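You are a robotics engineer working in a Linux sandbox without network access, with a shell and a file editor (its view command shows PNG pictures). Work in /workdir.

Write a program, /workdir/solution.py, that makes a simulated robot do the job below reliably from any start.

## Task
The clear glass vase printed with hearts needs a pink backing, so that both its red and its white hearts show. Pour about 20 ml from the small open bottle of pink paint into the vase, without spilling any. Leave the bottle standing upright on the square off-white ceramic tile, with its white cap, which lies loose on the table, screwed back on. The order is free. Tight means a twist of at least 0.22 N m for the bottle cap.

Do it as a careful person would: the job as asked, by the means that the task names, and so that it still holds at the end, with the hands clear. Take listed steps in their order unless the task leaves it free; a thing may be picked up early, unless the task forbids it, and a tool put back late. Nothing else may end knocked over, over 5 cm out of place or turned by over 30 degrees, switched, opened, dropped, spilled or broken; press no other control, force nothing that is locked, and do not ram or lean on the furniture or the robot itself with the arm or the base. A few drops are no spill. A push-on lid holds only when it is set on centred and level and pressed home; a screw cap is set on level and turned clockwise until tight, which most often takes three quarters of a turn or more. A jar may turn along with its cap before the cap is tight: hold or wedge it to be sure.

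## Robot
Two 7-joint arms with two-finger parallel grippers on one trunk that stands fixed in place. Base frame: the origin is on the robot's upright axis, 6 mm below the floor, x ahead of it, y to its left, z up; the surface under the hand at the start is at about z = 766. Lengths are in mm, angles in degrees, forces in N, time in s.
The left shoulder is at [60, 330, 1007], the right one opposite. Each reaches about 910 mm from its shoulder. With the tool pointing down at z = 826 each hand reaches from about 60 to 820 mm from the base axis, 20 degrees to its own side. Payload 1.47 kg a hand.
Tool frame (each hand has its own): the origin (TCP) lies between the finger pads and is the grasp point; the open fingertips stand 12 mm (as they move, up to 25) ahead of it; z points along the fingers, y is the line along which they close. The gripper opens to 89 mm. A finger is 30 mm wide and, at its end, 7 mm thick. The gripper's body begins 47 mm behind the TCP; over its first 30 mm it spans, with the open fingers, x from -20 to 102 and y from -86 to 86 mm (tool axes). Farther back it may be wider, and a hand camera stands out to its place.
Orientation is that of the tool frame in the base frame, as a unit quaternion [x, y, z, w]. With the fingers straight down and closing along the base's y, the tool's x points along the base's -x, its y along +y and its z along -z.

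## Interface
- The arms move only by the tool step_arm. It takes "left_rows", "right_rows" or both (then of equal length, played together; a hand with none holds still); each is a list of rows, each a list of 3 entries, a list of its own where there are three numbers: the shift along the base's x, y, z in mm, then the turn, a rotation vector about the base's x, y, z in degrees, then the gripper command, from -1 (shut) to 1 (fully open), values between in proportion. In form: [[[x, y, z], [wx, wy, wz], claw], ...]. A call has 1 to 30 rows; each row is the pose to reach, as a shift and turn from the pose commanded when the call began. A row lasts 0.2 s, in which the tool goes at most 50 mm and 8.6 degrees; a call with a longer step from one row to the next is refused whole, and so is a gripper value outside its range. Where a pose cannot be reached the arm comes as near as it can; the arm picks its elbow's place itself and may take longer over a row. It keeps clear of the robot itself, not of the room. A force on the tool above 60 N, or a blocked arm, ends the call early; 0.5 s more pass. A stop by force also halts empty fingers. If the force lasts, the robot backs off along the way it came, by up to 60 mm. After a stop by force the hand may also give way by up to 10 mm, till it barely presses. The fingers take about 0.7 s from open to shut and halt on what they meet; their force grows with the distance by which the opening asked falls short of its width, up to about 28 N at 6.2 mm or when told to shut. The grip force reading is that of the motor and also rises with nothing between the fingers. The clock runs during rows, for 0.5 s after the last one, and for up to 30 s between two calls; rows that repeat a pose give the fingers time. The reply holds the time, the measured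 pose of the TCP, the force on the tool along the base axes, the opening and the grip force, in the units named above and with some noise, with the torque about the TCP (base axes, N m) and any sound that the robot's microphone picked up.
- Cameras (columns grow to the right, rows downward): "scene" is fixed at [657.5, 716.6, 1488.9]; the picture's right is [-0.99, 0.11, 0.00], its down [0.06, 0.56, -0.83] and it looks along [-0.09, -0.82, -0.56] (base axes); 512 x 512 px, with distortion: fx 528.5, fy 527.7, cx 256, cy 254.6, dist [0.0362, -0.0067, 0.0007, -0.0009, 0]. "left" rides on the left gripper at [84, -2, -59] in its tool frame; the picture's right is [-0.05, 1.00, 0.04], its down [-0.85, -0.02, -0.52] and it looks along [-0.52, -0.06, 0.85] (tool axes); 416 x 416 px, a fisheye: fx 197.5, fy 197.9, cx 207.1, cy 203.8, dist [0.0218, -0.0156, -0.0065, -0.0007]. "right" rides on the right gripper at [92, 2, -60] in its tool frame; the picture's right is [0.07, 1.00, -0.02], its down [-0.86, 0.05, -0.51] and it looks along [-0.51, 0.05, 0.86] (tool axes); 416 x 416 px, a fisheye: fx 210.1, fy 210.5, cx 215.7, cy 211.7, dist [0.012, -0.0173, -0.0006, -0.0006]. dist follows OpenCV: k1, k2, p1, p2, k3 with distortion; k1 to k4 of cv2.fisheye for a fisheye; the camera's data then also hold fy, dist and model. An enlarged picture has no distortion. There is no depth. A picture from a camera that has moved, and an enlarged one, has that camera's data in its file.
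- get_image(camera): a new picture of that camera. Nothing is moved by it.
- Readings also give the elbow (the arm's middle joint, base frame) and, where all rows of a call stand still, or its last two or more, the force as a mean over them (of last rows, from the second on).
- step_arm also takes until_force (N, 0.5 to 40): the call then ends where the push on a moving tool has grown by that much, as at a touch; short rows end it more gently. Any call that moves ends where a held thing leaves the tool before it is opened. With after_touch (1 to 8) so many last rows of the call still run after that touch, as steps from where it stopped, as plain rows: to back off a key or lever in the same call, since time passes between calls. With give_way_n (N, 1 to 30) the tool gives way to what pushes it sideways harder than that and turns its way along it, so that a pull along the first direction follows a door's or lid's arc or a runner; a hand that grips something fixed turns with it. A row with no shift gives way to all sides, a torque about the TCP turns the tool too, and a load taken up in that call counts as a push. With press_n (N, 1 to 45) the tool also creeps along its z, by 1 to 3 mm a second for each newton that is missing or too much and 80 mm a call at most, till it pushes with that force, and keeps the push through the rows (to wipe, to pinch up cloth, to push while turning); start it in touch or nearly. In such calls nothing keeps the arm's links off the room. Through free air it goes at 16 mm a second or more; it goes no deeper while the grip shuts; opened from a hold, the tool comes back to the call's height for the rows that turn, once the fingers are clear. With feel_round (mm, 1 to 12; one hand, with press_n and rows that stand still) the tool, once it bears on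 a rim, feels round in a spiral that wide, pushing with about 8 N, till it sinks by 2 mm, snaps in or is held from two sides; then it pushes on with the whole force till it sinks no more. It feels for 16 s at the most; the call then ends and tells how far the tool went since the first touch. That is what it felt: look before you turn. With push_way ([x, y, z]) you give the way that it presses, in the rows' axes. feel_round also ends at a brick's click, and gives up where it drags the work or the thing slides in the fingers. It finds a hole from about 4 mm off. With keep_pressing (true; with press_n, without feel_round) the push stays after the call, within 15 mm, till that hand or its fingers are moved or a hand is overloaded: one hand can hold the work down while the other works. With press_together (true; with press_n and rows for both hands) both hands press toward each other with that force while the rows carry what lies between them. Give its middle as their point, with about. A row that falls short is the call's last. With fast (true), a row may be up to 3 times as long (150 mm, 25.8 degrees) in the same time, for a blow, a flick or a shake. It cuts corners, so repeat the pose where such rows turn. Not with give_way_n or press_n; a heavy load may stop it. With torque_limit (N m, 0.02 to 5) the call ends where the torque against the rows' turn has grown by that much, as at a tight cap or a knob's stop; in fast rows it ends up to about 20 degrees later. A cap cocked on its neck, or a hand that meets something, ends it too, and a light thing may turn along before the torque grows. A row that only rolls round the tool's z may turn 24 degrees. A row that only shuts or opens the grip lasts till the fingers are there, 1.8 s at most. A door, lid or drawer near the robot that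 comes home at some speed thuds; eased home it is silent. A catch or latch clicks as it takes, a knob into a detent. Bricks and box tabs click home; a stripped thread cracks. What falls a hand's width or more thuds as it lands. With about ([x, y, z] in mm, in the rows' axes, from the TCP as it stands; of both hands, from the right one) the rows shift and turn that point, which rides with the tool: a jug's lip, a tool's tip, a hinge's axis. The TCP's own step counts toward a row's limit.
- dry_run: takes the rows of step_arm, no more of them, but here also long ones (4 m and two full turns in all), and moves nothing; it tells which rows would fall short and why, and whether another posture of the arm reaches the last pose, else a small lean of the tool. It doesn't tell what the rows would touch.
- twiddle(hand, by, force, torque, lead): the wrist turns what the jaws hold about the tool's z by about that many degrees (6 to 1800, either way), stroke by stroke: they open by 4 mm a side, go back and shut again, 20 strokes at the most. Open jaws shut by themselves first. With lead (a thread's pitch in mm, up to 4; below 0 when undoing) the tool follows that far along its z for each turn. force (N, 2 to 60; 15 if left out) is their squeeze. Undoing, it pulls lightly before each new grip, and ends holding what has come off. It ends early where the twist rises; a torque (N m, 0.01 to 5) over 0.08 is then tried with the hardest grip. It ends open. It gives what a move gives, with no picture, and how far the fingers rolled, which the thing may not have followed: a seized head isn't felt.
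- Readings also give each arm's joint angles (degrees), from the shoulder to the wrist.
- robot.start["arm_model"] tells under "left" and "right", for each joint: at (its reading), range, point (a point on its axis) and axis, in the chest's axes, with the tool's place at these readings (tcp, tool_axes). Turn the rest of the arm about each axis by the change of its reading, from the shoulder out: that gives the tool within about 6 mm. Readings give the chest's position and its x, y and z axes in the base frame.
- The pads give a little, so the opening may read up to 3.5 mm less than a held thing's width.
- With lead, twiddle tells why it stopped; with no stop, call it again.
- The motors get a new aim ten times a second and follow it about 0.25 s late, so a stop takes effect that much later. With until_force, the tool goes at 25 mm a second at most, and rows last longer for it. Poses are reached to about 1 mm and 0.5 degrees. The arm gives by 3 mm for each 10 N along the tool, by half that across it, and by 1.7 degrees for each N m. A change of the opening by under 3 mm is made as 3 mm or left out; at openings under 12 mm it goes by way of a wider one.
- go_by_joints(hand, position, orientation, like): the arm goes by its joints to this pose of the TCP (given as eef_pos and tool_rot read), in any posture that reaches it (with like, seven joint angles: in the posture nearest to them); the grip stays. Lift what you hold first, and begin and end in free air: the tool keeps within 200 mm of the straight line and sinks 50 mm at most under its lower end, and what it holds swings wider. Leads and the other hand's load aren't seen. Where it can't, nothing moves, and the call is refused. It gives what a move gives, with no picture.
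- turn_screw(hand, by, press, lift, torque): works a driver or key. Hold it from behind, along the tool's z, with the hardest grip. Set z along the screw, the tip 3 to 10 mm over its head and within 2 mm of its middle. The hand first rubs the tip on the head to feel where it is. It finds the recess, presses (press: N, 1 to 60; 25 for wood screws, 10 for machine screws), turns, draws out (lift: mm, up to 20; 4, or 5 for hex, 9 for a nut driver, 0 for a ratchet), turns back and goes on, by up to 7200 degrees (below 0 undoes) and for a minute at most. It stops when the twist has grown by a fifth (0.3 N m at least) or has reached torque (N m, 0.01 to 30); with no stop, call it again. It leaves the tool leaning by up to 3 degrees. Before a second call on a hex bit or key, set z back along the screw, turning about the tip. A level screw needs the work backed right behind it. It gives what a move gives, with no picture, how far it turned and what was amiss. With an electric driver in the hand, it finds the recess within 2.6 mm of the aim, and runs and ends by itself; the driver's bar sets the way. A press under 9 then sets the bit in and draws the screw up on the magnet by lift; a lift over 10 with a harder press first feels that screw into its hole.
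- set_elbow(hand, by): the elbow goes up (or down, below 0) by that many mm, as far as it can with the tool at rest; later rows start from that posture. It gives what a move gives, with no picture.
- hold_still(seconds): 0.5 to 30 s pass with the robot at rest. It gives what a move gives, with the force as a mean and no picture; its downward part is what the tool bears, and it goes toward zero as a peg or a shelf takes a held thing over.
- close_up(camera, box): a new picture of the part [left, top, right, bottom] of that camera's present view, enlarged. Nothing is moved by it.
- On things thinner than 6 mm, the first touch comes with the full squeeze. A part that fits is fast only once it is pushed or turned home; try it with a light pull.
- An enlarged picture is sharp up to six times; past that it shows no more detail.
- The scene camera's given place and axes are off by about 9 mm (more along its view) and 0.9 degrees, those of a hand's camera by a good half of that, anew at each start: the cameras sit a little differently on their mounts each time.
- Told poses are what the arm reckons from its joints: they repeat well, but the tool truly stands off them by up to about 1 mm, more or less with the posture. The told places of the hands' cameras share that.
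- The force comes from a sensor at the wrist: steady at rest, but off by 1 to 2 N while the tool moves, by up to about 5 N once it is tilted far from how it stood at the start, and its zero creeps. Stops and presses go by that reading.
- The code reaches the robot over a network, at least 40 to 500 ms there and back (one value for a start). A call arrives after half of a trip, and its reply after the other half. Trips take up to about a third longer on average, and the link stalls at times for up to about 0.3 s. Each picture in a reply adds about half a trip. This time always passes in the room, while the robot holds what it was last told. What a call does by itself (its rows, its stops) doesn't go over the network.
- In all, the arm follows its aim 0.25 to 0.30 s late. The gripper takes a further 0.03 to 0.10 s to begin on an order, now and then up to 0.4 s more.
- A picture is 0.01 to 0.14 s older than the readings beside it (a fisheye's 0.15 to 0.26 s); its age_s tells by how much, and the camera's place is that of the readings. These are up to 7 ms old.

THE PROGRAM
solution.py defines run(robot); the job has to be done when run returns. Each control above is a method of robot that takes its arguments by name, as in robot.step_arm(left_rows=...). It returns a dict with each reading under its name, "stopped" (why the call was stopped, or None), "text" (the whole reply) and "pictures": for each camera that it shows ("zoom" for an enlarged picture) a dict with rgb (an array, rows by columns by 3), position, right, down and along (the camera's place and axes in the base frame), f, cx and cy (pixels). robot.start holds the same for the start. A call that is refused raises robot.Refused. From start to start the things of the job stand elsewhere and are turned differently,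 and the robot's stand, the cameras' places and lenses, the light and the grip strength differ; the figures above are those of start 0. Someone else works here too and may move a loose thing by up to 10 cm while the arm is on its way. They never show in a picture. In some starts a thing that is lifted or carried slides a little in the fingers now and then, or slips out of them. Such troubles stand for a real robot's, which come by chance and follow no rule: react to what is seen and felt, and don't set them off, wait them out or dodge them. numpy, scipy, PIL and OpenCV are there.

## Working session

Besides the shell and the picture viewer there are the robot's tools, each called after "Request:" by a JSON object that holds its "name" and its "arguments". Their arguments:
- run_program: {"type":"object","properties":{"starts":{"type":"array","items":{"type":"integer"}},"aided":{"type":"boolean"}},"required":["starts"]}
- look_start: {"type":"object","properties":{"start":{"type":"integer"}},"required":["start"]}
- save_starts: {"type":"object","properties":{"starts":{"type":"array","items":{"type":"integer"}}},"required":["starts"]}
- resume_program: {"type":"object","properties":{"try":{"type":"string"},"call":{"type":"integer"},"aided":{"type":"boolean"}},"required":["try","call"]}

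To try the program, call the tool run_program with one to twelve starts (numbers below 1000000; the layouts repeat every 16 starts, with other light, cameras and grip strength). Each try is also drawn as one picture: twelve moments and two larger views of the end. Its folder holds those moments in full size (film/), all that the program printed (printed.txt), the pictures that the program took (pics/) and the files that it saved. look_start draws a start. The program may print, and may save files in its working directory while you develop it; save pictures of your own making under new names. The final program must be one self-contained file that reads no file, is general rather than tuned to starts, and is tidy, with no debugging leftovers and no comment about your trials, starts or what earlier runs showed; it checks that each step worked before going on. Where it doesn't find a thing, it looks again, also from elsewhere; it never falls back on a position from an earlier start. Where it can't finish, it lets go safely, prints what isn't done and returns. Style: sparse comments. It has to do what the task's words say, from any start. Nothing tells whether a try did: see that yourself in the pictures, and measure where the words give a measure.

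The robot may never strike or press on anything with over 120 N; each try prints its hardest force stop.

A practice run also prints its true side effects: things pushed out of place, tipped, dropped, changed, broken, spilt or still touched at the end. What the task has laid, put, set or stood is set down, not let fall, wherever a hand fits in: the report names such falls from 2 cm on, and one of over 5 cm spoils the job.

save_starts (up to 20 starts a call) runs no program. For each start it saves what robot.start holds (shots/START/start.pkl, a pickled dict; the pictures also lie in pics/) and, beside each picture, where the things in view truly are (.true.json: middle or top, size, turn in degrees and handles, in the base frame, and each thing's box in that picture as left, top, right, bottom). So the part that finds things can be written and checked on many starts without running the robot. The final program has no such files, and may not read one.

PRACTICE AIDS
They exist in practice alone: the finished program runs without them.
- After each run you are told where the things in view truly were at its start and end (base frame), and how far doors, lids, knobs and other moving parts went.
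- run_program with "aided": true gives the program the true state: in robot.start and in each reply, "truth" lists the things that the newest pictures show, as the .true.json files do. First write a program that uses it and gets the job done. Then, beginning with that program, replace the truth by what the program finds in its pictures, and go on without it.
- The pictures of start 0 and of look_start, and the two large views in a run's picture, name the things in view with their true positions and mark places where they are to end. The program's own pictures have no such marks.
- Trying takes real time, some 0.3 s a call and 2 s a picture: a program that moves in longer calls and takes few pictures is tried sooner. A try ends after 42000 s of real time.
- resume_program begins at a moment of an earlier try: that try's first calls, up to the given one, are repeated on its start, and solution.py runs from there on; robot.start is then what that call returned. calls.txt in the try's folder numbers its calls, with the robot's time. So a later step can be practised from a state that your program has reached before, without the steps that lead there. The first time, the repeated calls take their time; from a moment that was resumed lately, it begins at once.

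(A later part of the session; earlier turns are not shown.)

```bash
cd /workdir/my && wc -l *.py && cat p1_geom.py p2_vision.py
```

```text
   58 dbg.py
   14 e1.py
   39 e2.py
   18 e3.py
   51 e4.py
   51 e5.py
  106 e6.py
   13 inhand.py
   32 kin.py
   76 lib0.py
    9 logs.py
   18 mk.py
   12 mont.py
   82 p1_geom.py
  267 p2_vision.py
  144 p3_arm.py
  397 p4_job.py
   21 pud.py
    3 show.py
   43 simpost.py
   10 t1.py
   16 t10.py
   48 t2.py
   19 t3.py
   12 t4.py
   45 t5.py
   14 t6.py
   16 t7.py
   11 t8.py
   10 t9.py
    8 tr.py
    9 util.py
   32 vis.py
 1704 total
"""Pour 20 ml of pink paint into the vase, cap the bottle and stand it on the tile."""
from dataclasses import dataclass, field, replace
from functools import cached_property

import cv2
import numpy as np
from scipy.optimize import brentq, least_squares
from scipy.spatial.transform import Rotation

UP = np.array([0.0, 0.0, 1.0])
LEVEL = np.eye(3)


class Trouble(Exception):
    """A step did not work."""


# ---------------------------------------------------------------- geometry

def norm(v):
    return np.linalg.norm(v, axis=-1)


def unit(v):
    v = np.asarray(v, float)
    return v / (norm(v)[..., None] + 1e-12)


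def turn(degrees):
    return Rotation.from_rotvec(np.radians(degrees)).as_matrix()


def turn_of(matrix):
    return np.degrees(Rotation.from_matrix(matrix).as_rotvec())


def heading(degrees):
    a = np.radians(degrees)
    return np.stack([np.cos(a), np.sin(a), np.zeros_like(a)], -1)


def bearing(v):
    return np.degrees(np.arctan2(v[1], v[0]))


def angle(a, b=UP):
    return np.degrees(np.arccos(np.clip(a @ b, -1, 1)))


def swivel(a, b=UP):
    """The least turn that takes direction a to b."""
    return turn(unit(np.cross(a, b)) * angle(a, b))


def tool(yaw, dip):
    """Tool axes: fingers toward yaw and dip below level, closing level, camera on top."""
    c, s = np.cos(np.radians(dip)), np.sin(np.radians(dip))
    x, z = s * heading(yaw) + c * UP, c * heading(yaw) - s * UP
    return np.column_stack([x, np.cross(z, x), z])


@dataclass
class Pose:
    """Place and axes; of a thing, its foot, with its size against the usual and how well it was seen."""
    p: np.ndarray = field(default_factory=lambda: np.zeros(3))
    R: np.ndarray = field(default_factory=lambda: LEVEL)
    size: float = 1.0
    match: float = 0.0

    def __matmul__(self, other):
        return replace(other, p=self.p + self.R @ other.p, R=self.R @ other.R)

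    @property
    def inverse(self):
        return Pose(-self.R.T @ self.p, self.R.T)

    @property
    def axis(self):
        return self.R[:, 2]

    def at(self, height):
        return self.p + self.axis * height * self.size


# ---------------------------------------------------------------- shapes

def strokes(lines, spacing):
    """Cut lines into short strokes, each a pair of points."""
    parts = []
    for a, b in np.array(lines, float).reshape(-1, 2, 3):
        points = np.linspace(a, b, int(norm(b - a) / spacing) + 2)
        parts.append(np.stack([points[:-1], points[1:]], 1))
    return np.concatenate(parts)


def pink(red, blue, light):
    return (red > 0.25) & (red < 1.0) & (blue > -0.14)


def pale(red, blue, light):
    return (abs(red - 0.08) < 0.22) & (abs(blue + 0.12) < 0.28) & (light > -1.9)


class Edged:
    """A shape of straight edges."""

    def __init__(self, name, lines, spacing, height=0.0, colour=None):
        self.name, self.height, self.colour = name, height, colour
        self.strokes = strokes(lines, spacing)
        self.extent = norm(self.strokes).max()
        self.spins = np.arange(0, 90, 6.0)

    def outline(self, eye):
        return self.strokes


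class Round:
    """A body of revolution: its profile and the rings that show on it, as (height, radius)."""

    def __init__(self, name, profile, rings, bore=0.0, colour=None):
        self.name, self.rings, self.bore, self.colour = name, rings, bore, colour
        self.h, self.r = np.array([(0, 0), *profile, (profile[-1][0], 0)], float).T
        self.height, self.radius = self.h[-1], self.r.max()
        self.extent = np.hypot(self.height / 2, self.radius)
        self.spins = np.zeros(1)

    def outline(self, eye):
        angles = np.arange(0, 360, 9.0)
        arcs = heading(bearing(eye) + angles[:, None] + [-4.5, 4.5])
        dh, dr = np.diff(self.h), np.diff(self.r)
        across, offset = dh * norm(eye[:2]), dh * self.r[1:] + dr * (eye[2] - self.h[1:])
        facing = np.outer(across, np.cos(np.radians(angles))) > offset[:, None]
        parts = [arcs * r + UP * h for h, r in self.rings]
        for h, r, below, above in zip(self.h[1:], self.r[1:], facing, facing[1:]):
            if (h, r) not in self.rings:
                parts.append(arcs[below != above] * r + UP * h)
        for i in np.flatnonzero(abs(offset) < across):
            for side in (-1, 1):
                out = heading(bearing(eye) + side * np.degrees(np.arccos(offset[i] / across[i])))
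                parts.append(strokes([out * self.r[k] + UP * self.h[k] for k in (i, i + 1)], self.height / 16))
        parts = np.concatenate(parts)
        return parts[self.shows(parts.mean(1), eye)] if self.colour else parts

    def shows(self, points, eye):
        rays = points + unit(eye - points) * np.linspace(0.05, 2, 24)[:, None, None] * self.extent
        inside = norm(rays[..., :2]) < np.interp(rays[..., 2], self.h[1:-1], self.r[1:-1], 0, 0) - 0.2
        at_top = points + (eye - points) * (self.height - points[:, 2:]) / (eye[2] - points[:, 2:] + 1e-9)
        return ~inside.any(0) | (norm(at_top[:, :2]) < self.bore) & (points[:, 2] > 0.8 * self.height)


BODY = [(0, 15.5), (1.5, 16.5), (62.5, 16.5), (70.5, 10.5)]
BOTTLE = Round("paint bottle", BODY + [(82.5, 10.5)], [(82.5, 10.5), (82.5, 9.45), (69.7, 9.45)], 9.45, pink)
CAP = Round("cap", [(0, 13.7), (22.4, 13.7), (23.8, 13.1)], [(23.8, 13.1)], colour=pale)
CAPPED = Round("capped bottle", BODY + [(71, 13.7), (93.4, 13.7), (94.8, 13.1)],
               [(71, 13.7), (94.8, 13.1)], colour=lambda *colour: pink(*colour) | pale(*colour))
VASE = Round("vase", [(0, 40.5), (4, 41.5), (146, 42.3)], [(146, 42.3), (146, 40.6), (11, 41.3)])
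TILE = Edged("tile", heading(np.add.outer([0.0, 90, 180, 270], [-45, 45])) * 106 + UP * 5, 12, 6.0, pale)
FINGERS = Edged("fingers", [np.multiply(line, [1, side, 1]) for side in (-1, 1) for line in (
    [(-11, 44.4, 10.3), (11, 44.4, 10.3)], [(-14.7, 44.4, -26), (-14.7, 44.4, 7)],
    [(9.4, 55.7, 0), (9.4, 55.7, 7)], [(9.4, 56.95, -26), (9.4, 56.95, -5)],
    [(13.3, 47, 11.6), (13.3, 50.5, 11.6)])], 2)


# ---------------------------------------------------------------- pictures

class View:
    def __init__(self, picture, correction, white):
        self.lens, self.rgb, self.white = picture, picture["rgb"], white
        axes = np.column_stack([picture[key] for key in ("right", "down", "along")])
        self.pose = correction @ Pose(np.array(picture["position"], float), axes)

    def project(self, points):
        lens, q = self.lens, (points - self.pose.p) @ self.pose.R
        if lens.get("model") == "fisheye":
            r = np.hypot(q[..., 0], q[..., 1]) + 1e-9
            t = np.arctan2(r, q[..., 2])
            k = t * np.polyval([*lens["dist"][::-1], 1], np.minimum(t, 1.4) ** 2) / r
        else:
            k = 1 / np.maximum(q[..., 2], 1.0)
            if lens.get("model"):
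                k = k * np.polyval([*lens["dist"][1::-1], 1], np.minimum(norm(q[..., :2]) * k, 1.2) ** 2)
        return q[..., :2] * k[..., None] * [lens["f"], lens.get("fy", lens["f"])] + [lens["cx"], lens["cy"]]

    @cached_property
    def tone(self):
        return cv2.GaussianBlur(np.log(self.rgb.astype(np.float32) + 12), (0, 0), 0.8)

    @cached_property
    def edges(self):
        """Each pixel's edge as a vector at twice its angle, of length 1 where it is distinct."""
        gx, gy = cv2.Scharr(self.tone, -1, 1, 0) / 32, cv2.Scharr(self.tone, -1, 0, 1) / 32
        xx, xy, yy = (gx * gx).sum(-1), (gx * gy).sum(-1), (gy * gy).sum(-1)
        grain = 8 * float(np.quantile(xx + yy, 0.25)) + 3e-5
        return np.dstack([yy - xx, -2 * xy]) / (cv2.dilate(xx + yy, None) + grain)[..., None]

    @property
    def colour(self):
        """Logarithms of red to green, blue to green and brightness, against the work top's white."""
        colour = self.tone[..., [0, 2, 1]] - self.tone[..., [1]] * np.float32([1, 1, 0])
        return np.moveaxis(colour - self.white, -1, 0)

    def balance(self):
        colour = self.colour[:, self.rgb.max(-1) < 250]
        self.white = self.white + np.median(colour[:, colour[2] >= np.quantile(colour[2], 0.7)], 1)

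    def mask(self, shape):
        return np.float32(shape.colour(*self.colour) if shape.colour else np.ones(self.rgb.shape[:2]))

    def outline(self, shape, pose):
        return self.project(shape.outline((pose.inverse @ self.pose).p) @ pose.R.T * pose.size + pose.p)[None]


def sample(image, pixels):
    return cv2.remap(image, np.clip(pixels, -9, 9999).astype(np.float32), None, cv2.INTER_LINEAR)


def blurred(image, sigma):
    return cv2.GaussianBlur(image, (0, 0), sigma)


def agreement(edges, pixels, enough):
    """How well the picture's edges run along the strokes, up to 1, for each of many outlines."""
    dx, dy = np.moveaxis(pixels[:, :, 1] - pixels[:, :, 0], -1, 0)
    length = np.hypot(dx, dy) + 1e-6
    seen = sample(edges, (pixels[:, :, 0] + pixels[:, :, 1]) / 2)
    along = (seen[..., 0] * (dx * dx - dy * dy) + seen[..., 1] * 2 * dx * dy) / length ** 2
    return np.average(np.clip(along / enough, -1, 1), 1, length)


def coloured(mask, pixels):
    """1 for each outline whose inside has the colour, down to 0.2 for one without it."""
    rim = pixels[:, :, 0]
    middle = (rim.min(1, keepdims=True) + rim.max(1, keepdims=True)) / 2
    inside = middle + (rim - middle) * np.resize([0.85, 0.65, 0.4], (rim.shape[1], 1))
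    return np.clip(sample(mask, inside).mean(1) * 2.5, 0.2, 1)


def sweep(shape, view, middle, reach):
    """Likely poses on the table round the middle, the best first."""
    step = 4 if len(shape.spins) == 1 else 7
    edges, mask = blurred(view.edges, step / 3.3), view.mask(shape)
    block = (np.mgrid[:16, :16, :1].reshape(3, -1).T - [8, 8, 0]) * step
    n = int(np.ceil(reach / 8 / step))
    found = []
    for index in np.ndindex(n, n):
        centre = middle + np.r_[np.array(index) - (n - 1) / 2, 0] * 16 * step
        for R in turn(np.outer(shape.spins, UP)):
            outline = shape.outline(R.T @ (view.pose.p - centre)) @ R.T
            pixels = view.project(outline[::len(outline) // 70 + 1] + (centre + block)[:, None, None])
            match = agreement(edges, pixels, 0.25) * coloured(mask, pixels)
            found.append(Pose(centre + block[match.argmax()], R, match=match.max()))
    found = sorted((pose for pose in found if pose.match > 0.35), key=lambda pose: -pose.match)[:60]
    return [a for i, a in enumerate(found) if all(norm(a.p - b.p) > shape.extent / 2 for b in found[:i])]


def fit(shape, views, guess, shift, tilt=0.0, spin=0.0, grow=0.0, attempts=3):
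    """The pose within these bounds of the guess whose outline follows the edges best."""
    bounds = np.r_[np.ones(3) * shift, tilt, tilt, spin, grow]

    def placed(tries):
        change = tries * bounds
        R, size = guess.R @ turn(change[:, 3:6]), guess.size * (1 + change[:, 6])
        return guess.p + change[:, :3] + (guess.axis - R[:, :, 2]) * 0.8 * shape.height, R, size

    def evolve(seed):
        rng = np.random.default_rng(seed)
        tries = rng.uniform(-1, 1, (3000, 7))
        tries[:600] *= np.linspace(0, 0.5, 600)[:, None]
        pose = guess
        for coarse in 0.82 ** np.arange(26):
            p, R, size = placed(tries)
            match = 0
            for view in views:
                eye = (pose.inverse @ view.pose).p
                reach = view.lens["f"] * bounds[:3].max() / norm(eye - UP * shape.height / 2)
                blur = np.clip(reach * coarse / (40, 20, 10)[seed % 3], 1.2, 14)
                points = shape.outline(eye).reshape(-1, 3) @ (R * size[:, None, None]).transpose(0, 2, 1)
                pixels = view.project(points + p[:, None]).reshape(len(p), -1, 2, 2)
                match = match + agreement(blurred(view.edges, blur), pixels, 0.5 / blur if coarse > 0.1 else 1)
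            order = np.argsort(-match * (1 - 0.01 * (tries ** 2).sum(1)))[:40]
            pose = Pose(p[order[0]], R[order[0]], size[order[0]], match[order[0]])
            a, b, c = tries[rng.choice(order, (3, 260))]
            bred = a + (b - c) * rng.uniform(0, 1, (260, 1)) ** 2 + rng.normal(0, 0.1 * coarse, (260, 7))
            tries = np.vstack([tries[order], np.clip(bred, -1, 1)])
        return pose

    best = max(map(evolve, range(attempts)), key=lambda pose: pose.match)
    best.match = sum(agreement(blurred(view.edges, 1.2), view.outline(shape, best), 0.25)[0] for view in views)
    return best


class Eye:
    """A camera, fixed or riding on a hand."""

    def __init__(self, robot, name, carrier=Pose):
        self.robot, self.name, self.carrier = robot, name, carrier
        self.mount_error, self.white = Pose(), np.float32(0)
        self.whole = self.place = None

    def view(self, picture):
        return View(picture, self.carrier() @ self.mount_error.inverse @ self.carrier().inverse, self.white)

    def look(self):
        return self.view(self.robot.get_image(camera=self.name)["pictures"][self.name])

    def adapt(self):
        self.whole = self.look()
        self.whole.balance()
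        self.white, self.place = self.whole.white, self.carrier().inverse @ self.whole.pose

    def look_at(self, point, radius):
        """A picture just large enough for this ball, or None where it is out of view."""
        self.whole.pose = camera = self.carrier() @ self.place
        rim = point + heading(np.arange(0, 360, 30.0)) @ swivel(unit(point - camera.p)) * radius
        size, middle = len(self.whole.rgb), self.whole.project(point)
        half = max(np.ptp(self.whole.project(rim), axis=0).max() / 2, size / 14)
        if abs(middle - size / 2).max() > size / 2 + half / 2:
            return None
        if half > 0.4 * size:
            return self.look()
        middle = np.clip(middle, half, size - half)
        box = [int(edge) for edge in (*(middle - half), *(middle + half))]
        return self.view(self.robot.close_up(camera=self.name, box=box)["pictures"]["zoom"])

    def calibrate(self):
        """Find how the camera sits on its hand from where the open fingers appear."""
        self.adapt()
        hand = self.carrier()
        views = [self.look_at(hand.p + hand.R @ [0, y, -5], 33) for y in (-47, 47)]
        fingers = fit(FINGERS, views, fit(FINGERS, views, hand, 22, attempts=6), 4, tilt=2, spin=2)
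        if fingers.match > 0.75:
            self.mount_error = hand.inverse @ fingers
            self.place = self.mount_error.inverse @ self.place
        return fingers.match > 0.75

    def measure(self, shape, guess, doubt, least=0.72):
        """The pose of a thing that stands near the guess, or None."""
        view = self.look_at(guess.at(shape.height / 2), shape.extent + 0.7 * doubt + 3)
        if view is None:
            return None
        pose = fit(shape, [view], replace(guess, size=1.0), [doubt, doubt, 0],
                   spin=8 * (len(shape.spins) > 1), grow=0.08)
        pose.match *= coloured(view.mask(shape), view.outline(shape, pose))[0]
        return pose if pose.match > least else None

    def search(self, shape, middle, reach):
        view = self.look_at(middle + UP * shape.height / 2, reach + shape.extent)
        guesses = sweep(shape, view, middle, reach)[:4] if view else []
        return next(filter(None, (self.measure(shape, guess, 14) for guess in guesses)), None)
```

```bash
cd /workdir/my && cat p3_arm.py
```

```text
# ---------------------------------------------------------------- arms

class Chain:
    """Kinematics of one arm."""

    def __init__(self, model, chest):
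        self.at = np.array(model["at"])
        self.range = np.array(model["range"]).T
        self.points = np.array(model["point"]) + chest
        self.axes = unit(model["axis"])
        self.tcp = np.array(model["tcp"]) + chest
        self.tool = np.array(model["tool_axes"]).T
        self.shoulder = self.points[0]

    def forward(self, joints):
        R, shift = LEVEL, np.zeros(3)
        for point, Q in zip(self.points, turn(self.axes * (joints - self.at)[:, None])):
            shift, R = shift + R @ (point - Q @ point), R @ Q
        return R @ self.tcp + shift, R @ self.tool

    def posture(self, pose, roll=0, seed=None):
        """Elbow-up joints for a pose, the forearm rolled by about roll, and by how much they miss."""
        def error(joints):
            p, R = self.forward(joints)
            return np.r_[p - pose.p, 5 * turn_of(R @ pose.R.T), 0.03 * (joints[4] - roll), 0.01 * joints[2]]

        if seed is None:
            seed = [self.axes[0, 2] * self.radial(pose.p), 25, 0, 110, roll, 10, 0]
        fit = least_squares(error, seed, bounds=tuple(self.range), max_nfev=60)
        return fit.x, norm(fit.fun[:6])

    def radial(self, p):
        return bearing(p - self.shoulder)


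class Hand:
    def __init__(self, robot, name, readings):
        self.robot, self.name, self.readings = robot, name, readings
        self.chain = Chain(robot.start["arm_model"][name], np.array(readings["chest position"]))
        self.eye = Eye(robot, name, lambda: self.pose)
        self.claw = 1.0
        self.load = self.grip = None

    def read(self, key):
        return np.array(self.readings[f"{self.name}_{key}"], float)

    @property
    def pose(self):
        return Pose(self.read("eef_pos"), Rotation.from_quat(self.read("tool_rot")).as_matrix())

    @property
    def gap(self):
        return float(self.read("finger_gap"))

    @property
    def held(self):
        return self.pose @ self.grip

    def call(self, control, **arguments):
        """Returns why the call was stopped, or ''."""
        try:
            reply = getattr(self.robot, control)(**arguments)
        except self.robot.Refused as refusal:
            raise Trouble(f"a move of the {self.name} arm was refused: {refusal}")
        self.readings.update(reply)
        if self.load and self.gap < 8:
            name, self.load = self.load.name, None
            raise Trouble(f"the {name} slipped out of the {self.name} hand")
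        return reply["stopped"] or ""

    def follow(self, poses, **options):
        """Go through the poses, one a row."""
        start = self.pose
        for i in range(0, len(poses), 28):
            part = poses[i:i + 28]
            rows = [[(to.p - start.p).tolist(), turn_of(to.R @ start.R.T).tolist(), self.claw] for to in part]
            stopped = self.call("step_arm", **{self.name + "_rows": rows}, **options)
            if stopped:
                return stopped
            start = part[-1]
        return ""

    def line(self, goal, step):
        start = self.pose
        twist = turn_of(goal.R @ start.R.T)
        n = int(max(norm(goal.p - start.p) / step, norm(twist) / 6)) + 1
        return [Pose(start.p + (goal.p - start.p) * t, turn(twist * t) @ start.R) for t in np.arange(1, n + 1) / n]

    def arrive(self, goal, stopped):
        if stopped or norm(self.pose.p - goal.p) > 8:
            raise Trouble(f"the {self.name} arm stopped short: {stopped or 'out of reach'}")

    def move(self, goal, step=20, **options):
        self.arrive(goal, self.follow(self.line(goal, step) + [goal], **options))

    def rise(self, height, step=20):
        self.move(Pose(UP * height) @ self.pose, step)

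    def touch_down(self, depth):
        return bool(self.follow(self.line(Pose(-UP * depth) @ self.pose, 2), until_force=4))

    def swing(self, goal, roll=0, seed=None):
        """Go through free air by the joints, into a known posture."""
        joints, _ = self.chain.posture(goal, roll, seed)
        self.arrive(goal, self.call("go_by_joints", hand=self.name, position=goal.p.tolist(), like=joints.tolist(),
                                    orientation=Rotation.from_matrix(goal.R).as_quat().tolist()))

    def open_to(self, gap):
        self.claw, self.load = float(np.clip(gap / 44.4 - 1, -1, 1)), None
        self.arrive(self.pose, self.follow([self.pose] * 2))

    def shut_on(self, shape, pose):
        grip = self.pose.inverse @ pose
        self.open_to(0)
        if abs(self.gap + 0.5 - 2 * shape.radius * pose.size) > 3.5:
            self.open_to(60)
            raise Trouble(f"the fingers missed the {shape.name}")
        self.load, self.grip = shape, between_pads(grip)

    def see_load(self, doubt=18, attempts=3):
        """See how the load sits in the fingers by now. True if it has moved."""
        shape, before = self.load, self.held
        view = self.eye.look_at(before.at(shape.height - 14), 22 + doubt / 2)
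        pose = fit(shape, [view], before, doubt, tilt=doubt, attempts=attempts) if view else Pose()
        if pose.match < 0.55:
            if doubt > 25:
                raise Trouble(f"the {shape.name} is not seen in the {self.name} hand")
            return self.see_load(2 * doubt, 6)
        moved = norm(pose.at(shape.height) - before.at(shape.height)) > 2.5 or angle(pose.axis, before.axis) > 3.5
        if moved:
            self.grip = between_pads(self.pose.inverse @ pose)
        return moved

    def holding(self, foot, R):
        """The pose, with axes near R, that holds the load upright with its foot there."""
        R = swivel(R @ self.grip.axis) @ R
        return Pose(foot - R @ self.grip.p, R)


def between_pads(grip):
    """Shut pads centre a round thing and line it up."""
    return replace(grip, p=grip.p * [1, 0, 1], R=swivel(grip.axis, unit(grip.axis * [1, 0, 1])) @ grip.R)
```

```bash
cd /workdir/my && cat p4_job.py
```

```text
# ---------------------------------------------------------------- paint

AMOUNT = 20.0          # ml
PUDDLE_DEPTH = 0.52    # cm, while the paint spreads freely
LIP_DEPTH = 5.0        # mm that the paint stands over the lip as it stops running
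VASE_FLOOR = 14.0


def paint_kept(tilt):
    """The ml that stay in the bottle at this tilt."""
    h, x = np.mgrid[1.75:BOTTLE.height:0.5, -16:16:0.2]
    r = np.interp(h, BOTTLE.h[1:-1], BOTTLE.r[1:-1]) - 1.05
    c, s = np.cos(np.radians(tilt)), np.sin(np.radians(tilt))
    level = max(height * c for height, _ in BOTTLE.rings) - BOTTLE.bore * s + LIP_DEPTH
    return 2 * np.sqrt(np.maximum(r * r - x * x, 0))[h * c - x * s < level].sum() * 0.5 * 0.2 / 1000


TILTS = np.arange(112.0, 40, -2)
KEPT = np.array([paint_kept(tilt) for tilt in TILTS])


def puddle_area(view, vase):
    """The square cm of the vase's floor that paint covers."""
    grid = np.moveaxis(np.mgrid[-46:46:0.4, -46:46:0.4, :1][..., 0], 0, -1)
    red, blue, light = (sample(plane, view.project(vase.at(VASE_FLOOR) + grid)) for plane in view.colour)
    paint = (red > 0.25) & (red < 0.9) & (blue > 0.02) & (light > -1.8) & (norm(grid) < 41 * vase.size)
    paint = cv2.morphologyEx(np.uint8(paint), cv2.MORPH_OPEN, cv2.getStructuringElement(cv2.MORPH_ELLIPSE, (7, 7)))
    return cv2.contourArea(cv2.convexHull(cv2.findNonZero(paint))) * 0.04 ** 2 if paint.any() else 0.0


# ---------------------------------------------------------------- the job

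BOTTLE_GRIP = 52.0
GRIPPER_CORNERS = np.array([(x, side * y, z) for x in (-15, 15) for side in (-1, 1)
                            for y, z in ((27, 24), (30, -15), (65, -47))], float)
GRIPPER_DISCS = np.array([(x, side * y, r) for side in (-1, 1) for x, y, r in (
    (15, 36, 14), (-15, 42, 14), (-45, 56, 22), (-90, 0, 55), (-150, 0, 50), (-210, 0, 55))], float)
PARKED_JOINTS = [-45, 90, 85, 140, 0, -45, -90]


class Job:
    def __init__(self, robot):
        readings = dict(robot.start)
        self.left, self.right = Hand(robot, "left", readings), Hand(robot, "right", readings)
        self.scene = Eye(robot, "scene")
        self.table = 762.0
        self.seen = {}
        self.kept, self.fills = 48.0, []
        self.undone = {"pour": "the paint is not poured in full", "cap": "the cap is not screwed on",
                       "tile": "the bottle does not stand on the tile"}

    def point(self, x, y, height=0.0):
        return np.array([x, y, self.table + height])

    def spot(self, shape, height=0.0):
        return self.point(*self.seen[shape].p[:2], height)

    def outward(self, hand, p, dip, yaw=0.0):
        return Pose(p, tool(hand.chain.radial(p) + yaw, dip))

    # ------------------------------------------------------------ finding

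    def survey(self):
        self.scene.adapt()
        for shape in (BOTTLE, VASE, CAP, TILE):
            self.spy(shape, [self.scene])
        for hand, y in ((self.left, 160), (self.right, -120)):
            hand.open_to(89)
            for x in (700, 770, 630):
                hand.swing(self.outward(hand, self.point(x, y, 340), 45))
                if hand.eye.calibrate():
                    break
            else:
                raise Trouble(f"the {hand.name} camera does not show its fingers")

    def spy(self, shape, eyes):
        """Look where the thing was last seen, then round that place, then all over the table."""
        def looks():
            if shape in self.seen:
                last = replace(self.seen[shape], p=self.spot(shape))
                for eye in eyes:
                    yield eye.measure(shape, last, 35) or eye.search(shape, last.p, 135)
            for eye in eyes:
                yield eye.search(shape, self.point(680, -60), 330)

        pose = next(filter(None, looks()), None)
        if pose:
            self.seen[shape] = pose
        return pose

    def find(self, shape, hand):
        """Find a thing with any camera; if need be the free hand looks from elsewhere."""
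        other, side = (self.left, -1) if hand is self.right else (self.right, 1)
        if self.spy(shape, [hand.eye, other.eye, self.scene]):
            return
        for x, y, dip in ((720, 190, 45), (560, 220, 45), (540, 160, 90)):
            hand.swing(self.outward(hand, self.point(x, side * y + 50, 340), dip))
            if self.spy(shape, [hand.eye, self.scene]):
                return
        raise Trouble(f"the {shape.name} is not found")

    def confirm(self, shape, eye, doubt, least=0.72):
        pose = eye.measure(shape, replace(self.seen[shape], p=self.spot(shape)), doubt, least)
        if pose is None:
            raise Trouble(f"the {shape.name} is not where it was")
        self.seen[shape] = pose

    def watch(self, shape, distance):
        """Bring the left camera to one side of a thing that the right hand works at."""
        back = -heading(self.right.chain.radial(self.spot(shape)) - 78)
        p = self.spot(shape, 215) + back * distance
        while norm((p - self.left.chain.shoulder)[:2]) > 820:
            p = p + back * 10
        self.left.swing(self.outward(self.left, p, 50, -15))

    # ------------------------------------------------------------ taking and setting down

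    def pick(self, shape, R, offset, roll=0):
        """Come down on a thing by stages, looking at each, then take and lift it."""
        hand, sightings = self.right, []
        hand.open_to(66)
        for height, doubt in ((170, 35), (70, 12), (0, 4)):
            goal = Pose(self.spot(shape, height) + offset, R)
            if sightings:
                hand.move(Pose(np.r_[goal.p[:2], hand.pose.p[2]], R))
                hand.move(goal, 10, until_force=6)
            else:
                hand.swing(goal, roll)
            self.confirm(shape, hand.eye, doubt)
            sightings.append((self.seen[shape].size, (hand.pose @ hand.eye.place).p[2], self.table))
            if shape is BOTTLE:
                self.level(sightings)
        hand.shut_on(shape, self.seen[shape])
        hand.rise(60, 5)
        hand.see_load()
        hand.rise(140, 15)
        hand.see_load()

    def level(self, sightings):
        """The table's height and the bottle's size, from how large it looks from several heights."""
        size, camera, assumed = np.array(sightings).T
        per_mm = size / (camera - assumed)
        self.table, size = np.linalg.lstsq(np.r_[np.c_[per_mm, np.ones_like(size)], [[0, 0.25]]],
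                                           np.r_[per_mm * camera, 0.25], rcond=None)[0]
        eye, seen = (self.right.pose @ self.right.eye.place).p, self.seen[BOTTLE]
        self.seen[BOTTLE] = Pose(eye + (seen.p - eye) * size / seen.size, size=size)

    def set_down(self, foot):
        """Lower the right hand's load, which is over this place, till it stands, and let go."""
        hand, shape = self.right, self.right.load
        for height in (70, 25):
            hand.move(hand.holding(foot + UP * height, hand.pose.R), 12)
            hand.see_load()
        hand.move(hand.holding(foot + UP * 20, hand.pose.R))
        if not hand.touch_down(34):
            raise Trouble(f"the {shape.name} met nothing to stand on")
        self.seen[shape] = Pose(hand.held.p, size=hand.grip.size)
        hand.open_to(60)
        hand.rise(70, 10)
        hand.rise(110)

    def put_back(self):
        hand = self.right
        if hand.load is BOTTLE:
            hand.swing(hand.holding(self.spot(BOTTLE, 200), self.bottle_axes()), 40)
        else:
            hand.swing(hand.holding(self.spot(CAP, 180), tool(hand.chain.radial(self.spot(CAP)), 90)))
        self.set_down(self.spot(hand.load))

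    # ------------------------------------------------------------ pouring

    def bottle_axes(self):
        """Tool axes for taking the bottle with room between the gripper and the vase."""
        radial, vase = self.right.chain.radial(self.spot(BOTTLE)), self.spot(VASE) - self.spot(BOTTLE)

        def merit(yaw):
            room = norm(GRIPPER_DISCS[:, :2] - (vase @ turn(UP * (radial + yaw)))[:2]) - GRIPPER_DISCS[:, 2]
            return min(room.min() - VASE.radius, 18) - 0.1 * abs(yaw + 12)

        return tool(radial + max(range(-40, 32, 4), key=merit), 30)

    def vase_distance(self):
        return norm((self.spot(VASE) - self.right.chain.shoulder)[:2])

    def take_bottle(self):
        for shape in (VASE, BOTTLE):
            self.find(shape, self.right)
        self.left.swing(Pose(self.point(640, 330, 340), tool(0, 45)))
        R = self.bottle_axes()
        toward_tips = np.clip(self.vase_distance() - 880, 3, 12)
        self.pick(BOTTLE, R, UP * BOTTLE_GRIP - heading(bearing(R[:, 2])) * toward_tips, 40)

    def pouring_pose(self, tilt):
        """The hand rolled till the bottle has this tilt, its mouth over the vase and all clear of the rim."""
        grip, vase = self.right.grip, self.seen[VASE]
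        radial, mouth = self.right.chain.radial(vase.p), grip.at(BOTTLE.height)
        upright = tool(radial - 12, np.interp(self.vase_distance(), [860, 885], [30, 15]))
        short = max(self.vase_distance() - 900 - mouth[2], 0)
        if short > 26:
            raise Trouble("the vase is out of reach")

        def excess(roll):
            return angle(upright @ turn(-UP * roll) @ grip.axis) - tilt

        R = upright @ turn(-UP * (0 if excess(0) > 0 else 150 if excess(150) < 0 else brentq(excess, 0, 150)))
        lowest = min((GRIPPER_CORNERS @ R[2]).min(), grip.p @ R[2] - BOTTLE.radius)
        p = vase.p - heading(radial) * short - R @ mouth
        return Pose(np.r_[p[:2], vase.at(VASE.height)[2] + np.interp(tilt, [0, 60], [35, 12]) - lowest], R)

    def tilt_to(self, tilt):
        hand, now = self.right, angle(self.right.held.axis)
        poses = [self.pouring_pose(t) for t in np.linspace(now, tilt, int(abs(tilt - now) / 3.5) + 2)]
        hand.arrive(poses[-1], hand.follow(hand.line(poses[1], 10) + poses[2:]))

    def check_pouring_grip(self):
        if self.right.see_load(10, 1) and self.right.grip.at(BOTTLE.height)[0] < 19:
            raise Trouble("the bottle has slid too far to pour past the fingers")

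    def pour(self):
        hand, eye = self.right, self.left.eye
        for _ in range(4):
            expected = self.spot(VASE)
            hand.swing(self.pouring_pose(0), 40)
            self.watch(VASE, 230)
            self.find(VASE, self.left)
            if norm(self.spot(VASE) - expected) < 25:
                break
            self.left.swing(Pose(self.point(640, 330, 340), tool(0, 45)))
        self.confirm(VASE, eye, 25)
        hand.see_load()
        hand.move(self.pouring_pose(0))
        try:
            for tilt in (25, 50):
                self.tilt_to(tilt)
                self.check_pouring_grip()
            self.confirm(VASE, eye, 8)
            self.meter()
        finally:
            if hand.load:
                self.tilt_to(min(angle(hand.held.axis), 50))
                hand.call("hold_still", seconds=2)
                self.tilt_to(0)

    def meter(self):
        """Tilt by steps. The growing puddle tells how full the bottle was, and so how far to go."""
        vase, floor = self.seen[VASE], 4.5
        while True:
            goal = max(np.mean(self.fills) - AMOUNT, floor) if self.fills else floor
            if self.kept < goal + 0.4:
                break
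            self.kept = max(self.kept - 4, goal)
            self.tilt_to(np.interp(self.kept, KEPT * self.right.grip.size ** 3, TILTS))
            self.right.call("hold_still", seconds=2.5)
            area = puddle_area(self.left.eye.look_at(vase.at(VASE_FLOOR), 52), vase)
            if 5 < area < 34:
                self.fills.append(self.kept + area * PUDDLE_DEPTH)
            self.check_pouring_grip()
        if puddle_area(self.left.eye.look_at(vase.at(VASE_FLOOR), 52), vase) * PUDDLE_DEPTH > 0.75 * AMOUNT:
            del self.undone["pour"]
        self.kept = None

    # ------------------------------------------------------------ capping

    def meeting_place(self):
        return self.point(575, -60, 200)

    def parking_pose(self):
        return Pose(self.point(600, 130, 230), tool(-45, 0))

    def pass_to_left(self):
        left, right = self.left, self.right
        left.swing(self.parking_pose(), seed=PARKED_JOINTS)
        left.open_to(62)
        right.swing(right.holding(self.meeting_place(), tool(28, 30)))
        R = tool(-62, 0)
        for short in (80, 4):
            if right.see_load():
                right.move(right.holding(self.meeting_place(), tool(28, 30)), 8)
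            left.move(Pose(right.held.at(9) - R[:, 2] * short, R), 15)
        left.shut_on(BOTTLE, right.held)
        right.open_to(58)
        right.rise(75)
        left.see_load()

    def fetch_and_pour(self):
        if self.right.load:
            self.put_back()
        self.take_bottle()
        if self.kept:
            self.pour()
        self.pass_to_left()

    def bring_cap(self):
        left, right = self.left, self.right
        left.move(self.parking_pose())
        if right.load:
            self.put_back()
        if CAP in self.seen:
            right.swing(self.outward(right, self.spot(CAP, 230) + heading(20.0) * 50, 90))
        self.find(CAP, right)
        self.pick(CAP, tool(right.chain.radial(self.spot(CAP)), 90), UP * 29)
        right.swing(Pose(self.meeting_place() + UP * 150, tool(28, 90)))
        for _ in range(3):
            left.move(left.holding(self.meeting_place(), tool(-62, 0)))
            if not left.see_load():
                break

    def close_bottle(self):
        left, right = self.left, self.right
        self.bring_cap()
        mouth = left.held.at(BOTTLE.height)
        for height in (25, 6):
            right.see_load()
            if norm(right.grip.at(12)[:2]) > 4 or angle(right.grip.axis, -UP) > 5 or right.grip.p[2] > 40:
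                raise Trouble("the cap has slid in the fingers")
            right.move(Pose(mouth + UP * height - tool(28, 90) @ right.grip.p, tool(28, 90)), 8)
        if not right.touch_down(24):
            raise Trouble("the cap did not meet the bottle")
        right.load = None
        for _ in range(3):
            if "torque" in right.call("twiddle", hand="right", by=900, force=25, torque=0.28, lead=2.5):
                break
        else:
            raise Trouble("the cap does not come tight")
        right.open_to(50)
        right.rise(45)
        left.load = CAPPED
        left.see_load()
        del self.undone["cap"]

    # ------------------------------------------------------------ standing it on the tile

    def pass_to_right(self):
        left, right, shape = self.left, self.right, self.left.load
        R = tool(28, 65)
        right.move(Pose(left.held.at(115), R))
        left.see_load()
        right.move(Pose(left.held.at(62), R), 12)
        right.shut_on(shape, left.held)
        left.open_to(62)
        left.move(left.pose @ Pose(-UP * 70))
        left.move(Pose(self.point(600, 300, 300), tool(-25, 20)))
        left.open_to(89)

    def stand_on_tile(self):
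        left, right = self.left, self.right
        if left.load:
            self.pass_to_right()
        shape = right.load
        if TILE in self.seen:
            self.watch(TILE, 280)
        self.find(TILE, left)
        R = tool(right.chain.radial(self.spot(TILE)), 65)
        right.swing(right.holding(self.spot(TILE, 200), R))
        for height in (200, 110, 76):
            right.see_load()
            right.move(right.holding(self.spot(TILE, height), R))
            self.confirm(TILE, left.eye, 20, 0.6)
        self.set_down(self.spot(TILE, TILE.height))
        self.confirm(TILE, left.eye, 20, 0.6)
        if not any(eye.measure(shape, self.seen[shape], 15, 0.65) for eye in (right.eye, left.eye)):
            raise Trouble("the bottle is not seen upright on the tile")
        del self.undone["tile"]

    # ------------------------------------------------------------ running

    def back_off(self):
        hand = self.right
        if hand.pose.p[2] < self.table + 210:
            hand.rise(self.table + 225 - hand.pose.p[2], 12)
        elif self.left.load:
            hand.rise(max(self.meeting_place()[2] + 150 - hand.pose.p[2], 0), 12)

    def persist(self, step):
        for tries_left in reversed(range(5)):
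            try:
                return step()
            except Trouble as trouble:
                print(f"Trouble: {trouble}.")
                if not tries_left:
                    raise
                self.back_off()

    def do(self):
        for step in (self.survey, self.fetch_and_pour, self.close_bottle, self.stand_on_tile):
            self.persist(step)


def run(robot):
    job = Job(robot)
    try:
        job.do()
    except Trouble:
        pass
    print("Not done: " + "; ".join(job.undone.values()) + "." if job.undone else "Done.")
```

```bash
cd /workdir/my && cat dbg.py mk.py vis.py show.py logs.py; ls ../runs
```

```text
# ---- development harness
import pickle, time, traceback
_run = run
def run(robot):
    np.set_printoptions(precision=1, suppress=True, linewidth=170)
    t0 = time.time(); T = {}; log = []; lines = []; st = {'n': 0, 'clock': 0}
    N = {BOTTLE: 'paint bottle', CAPPED: 'paint bottle', VASE: 'heart print vase', CAP: 'bottle cap', TILE: 'ceramic tile'}
    def say(*a, loud=False):
        lines.append('%3d %5.1f ' % (st['n'], st['clock']) + ' '.join(map(str, a)))
        if loud: print(lines[-1])
    class Spy:
        Refused, start = robot.Refused, robot.start
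        def __getattr__(self, name):
            def call(**k):
                st['n'] += 1
                r = getattr(robot, name)(**k); st['clock'] = r.get('clock', st['clock'])
                if name in ('get_image', 'close_up'):
                    T.clear()
                    for t in r.get('truth') or []:
                        if not (t['name'] in ('bottle cap', 'paint bottle') and t['centre'][0] > 940): T[t['name']] = t
                if r.get('stopped'): say('STOP', name, r['stopped'][:90], r.get('right_eef_pos'), r.get('right_finger_gap'), r.get('left_finger_gap'))
                if name == 'twiddle': say('twiddle', {k: v for k, v in r.items() if 'roll' in k}, r['right_eef_pos'], loud=True)
                if name == 'go_by_joints' and abs(np.subtract(r[k['hand'] + '_joint angles'], k['like'])).max() > 10: say('POSTURE', r[k['hand'] + '_joint angles'], np.array(k['like']), loud=True)
                if 'right_elbow' in r and r['right_elbow'][1] < -350 and st['clock'] > 60: say('ELBOW', r['right_elbow'])
                return r
            return call
    G = globals(); _fit, _pud = fit, puddle_area
    def fit2(shape, views, guess, *a, **k):
        f = _fit(shape, views, guess, *a, **k); t = T.get(N.get(shape)); e = ''
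        if t: e = f.at(t['size'][2] / 2) - t['centre'], t['tilt']
        say('fit', shape.name, traceback.extract_stack()[-3].name, traceback.extract_stack()[-2].name, f.p, 'tilt %.1f size %.3f match %.2f' % (angle(f.axis), f.size, f.match), 'err', *e)
        log.append(dict(n=st['n'], kind=shape.name, pics=[(v.lens, v.pose.p, v.pose.R, v.white) for v in views], guess=vars(guess).copy(), pose=vars(f).copy(), args=(a, k), truth=t))
        return f
    def pud2(v, vase):
        a = _pud(v, vase); j = st['job']; t = T.get('paint bottle')
        say('puddle %.1f kept %.1f tilt %.1f' % (a, j.kept or 0, angle(j.right.held.axis)), np.array(j.fills), loud=a > 0)
        log.append(dict(n=st['n'], kind='puddle', pics=[(v.lens, v.pose.p, v.pose.R, v.white)], pose=vars(vase).copy(), area=a, kept=j.kept))
        return a
    G['fit'], G['puddle_area'] = fit2, pud2
    def wrap(cls, name):
        f = getattr(cls, name)
        def g(self, *a, **k):
            if cls is Job: st['job'] = self; say('>', name)
            before = getattr(self, 'grip', None)
            r = f(self, *a, **k)
            if name == 'see_load' and r: say('SLID', self.name, self.load.name, self.grip.at(self.load.height) - before.at(self.load.height), '%.1f' % angle(self.grip.axis, before.axis), loud=True)
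            if name == 'level': say('table %.1f size %.3f' % (self.table, self.seen[BOTTLE].size), T.get('paint bottle', {}).get('foot_top_z'))
            return r
        setattr(cls, name, g)
    OVERRIDES
    for n in ('survey', 'take_bottle', 'pour', 'pass_to_left', 'bring_cap', 'close_bottle', 'pass_to_right', 'stand_on_tile', 'set_down', 'put_back', 'back_off', 'level', 'find', 'pick'): wrap(Job, n)
    wrap(Hand, 'see_load')
    try: _run(Spy())
    except Exception: traceback.print_exc()
    print('real', round(time.time() - t0), 'clock', st['clock'], 'calls', st['n'])
    open('log.txt', 'w').write('\n'.join(lines) + '\n'); pickle.dump(log, open('fits.pkl', 'wb'))
import sys
s=''.join(open('/workdir/my/'+f).read() for f in('p1_geom.py','p2_vision.py','p3_arm.py','p4_job.py'))
O={'log':'pass',
'dry':'''def meter(self):
        puddle_area(self.left.eye.look_at(self.seen[VASE].at(VASE_FLOOR), 52), self.seen[VASE]); self.kept = None
    Job.meter = meter''',
'dump':'''def dump(self):
        h = self.right; self.left.swing(Pose(self.point(640, 330, 340), tool(0, 45)))
        P = Pose(self.spot(BOTTLE, 250), self.bottle_axes()); h.swing(P, 40); h.rise(-60)
        for r in (90, 170): h.move(Pose(P.p - UP * 60, P.R @ turn(-UP * r)))
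        h.call("hold_still", seconds=6); raise KeyError
    Job.pass_to_left = dump''',
}
O['all']=O['dump']+'\n    Job.pour = dump'
if len(sys.argv)>1:
    o=O[sys.argv[1]] if sys.argv[1] in O else open(sys.argv[1]).read().strip().replace('\n','\n    ')
    s+=open('/workdir/my/dbg.py').read().replace('OVERRIDES',o)
open('/workdir/solution.py','w').write(s); compile(s,'s','exec'); print(len(s.split('\n')),'lines')
import sys,time; sys.path.insert(0,'/workdir/my')
from logs import *
import os,tr
for f in ('p1_geom.py','p2_vision.py'): exec(open('/workdir/my/'+f).read())
np.set_printoptions(precision=1,suppress=True,linewidth=170)
def draw(shape,view,pose,im=None,col=(0,255,0),g=0.7):
    if im is None: im=(255*(view.rgb/255.)**g).astype(np.uint8)
    for a,b in np.clip(view.outline(shape,pose)[0],-3000,3000):
        m=a+(b-a)*.3; n=a+(b-a)*.7
        cv2.line(im,tuple(int(v) for v in np.round(m*16)),tuple(int(v) for v in np.round(n*16)),col,1,cv2.LINE_AA,4)
    return im
def tpose(t):
    return Pose(np.array(t['centre'][:2]+[t['centre'][2]-t['size'][2]/2]),turn(UP*t['yaw']) if t['size'][0]==150 else LEVEL)
MOUNTS=pickle.load(open('/workdir/my/mounts.pkl','rb'))
NAMES={'b':'paint bottle','k':'paint bottle','c':'bottle cap','v':'heart print vase','t':'ceramic tile'}
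SH={'b':BOTTLE,'k':CAPPED,'c':CAP,'v':VASE,'t':TILE}
def view(n,e,log=None):
    C=Pose(); w=np.float32(0)
    if (n,e['cam']) in MOUNTS:
        x=MOUNTS[n,e['cam']]; H=Pose(*e['hands'][e['cam']][:2]); C=H@Pose(x[:3],turn(x[3:])).inverse@H.inverse
    if log:
        v=View([k for k in log if k['tag']=='survey' and k['cam']==e['cam']][0]['pic'],C,w); v.balance(); w=v.white
    return View(e['pic'],C,w)
def fits(pat):
    for f in sorted(glob.glob(f'/workdir/runs/{pat}/fits.pkl')):
        for e in pickle.load(open(f,'rb')):
            e['run']=f.split('/')[-2]; e['views']=[]
            for lens,p,R,w in e['pics']:
                v=View(lens,Pose(),w); v.pose=Pose(p,R); e['views'].append(v)
            e['v']=e['views'][0]; e['pose']=Pose(**e['pose']); e['shape']={s.name:s for s in(*SH.values(),FINGERS)}.get(e['kind'],VASE)
            if 'guess' in e: e['guess']=Pose(**e['guess'])
            yield e
from vis import *
ims=[label(cv2.resize(draw(e['shape'],e['v'],e['pose']),(416,416)),'%s %d %.2f'%(e['run'][4:],e['n'],e['pose'].match)) for e in fits(sys.argv[1]) if eval(sys.argv[2],{**e,'e':e})]
print(len(ims)); mont(ims[:int(sys.argv[5]) if len(sys.argv)>5 else 20],'a.png',int(sys.argv[3]),float(sys.argv[4]))
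import pickle,glob,sys
sys.path.insert(0,'/workdir/my')
import numpy as np, cv2
from mont import mont
def runs(pat='*'):
    for f in sorted(glob.glob(f'/workdir/runs/{pat}/log.pkl')):
        st,log=pickle.load(open(f,'rb')); yield f.split('/')[-2],st,log
def label(im,t):
    im=np.ascontiguousarray(im).copy(); cv2.putText(im,t,(4,16),0,0.5,(0,255,0),1); return im
003_start1
004_start1
005_start3
006_start3
007_start35
008_start1
009_start3
010_start100
010_start105
011_start101
011_start102
011_start103
011_start104
011_start96
011_start97
011_start98
011_start99
012_start105
013_start105
014_start105
```

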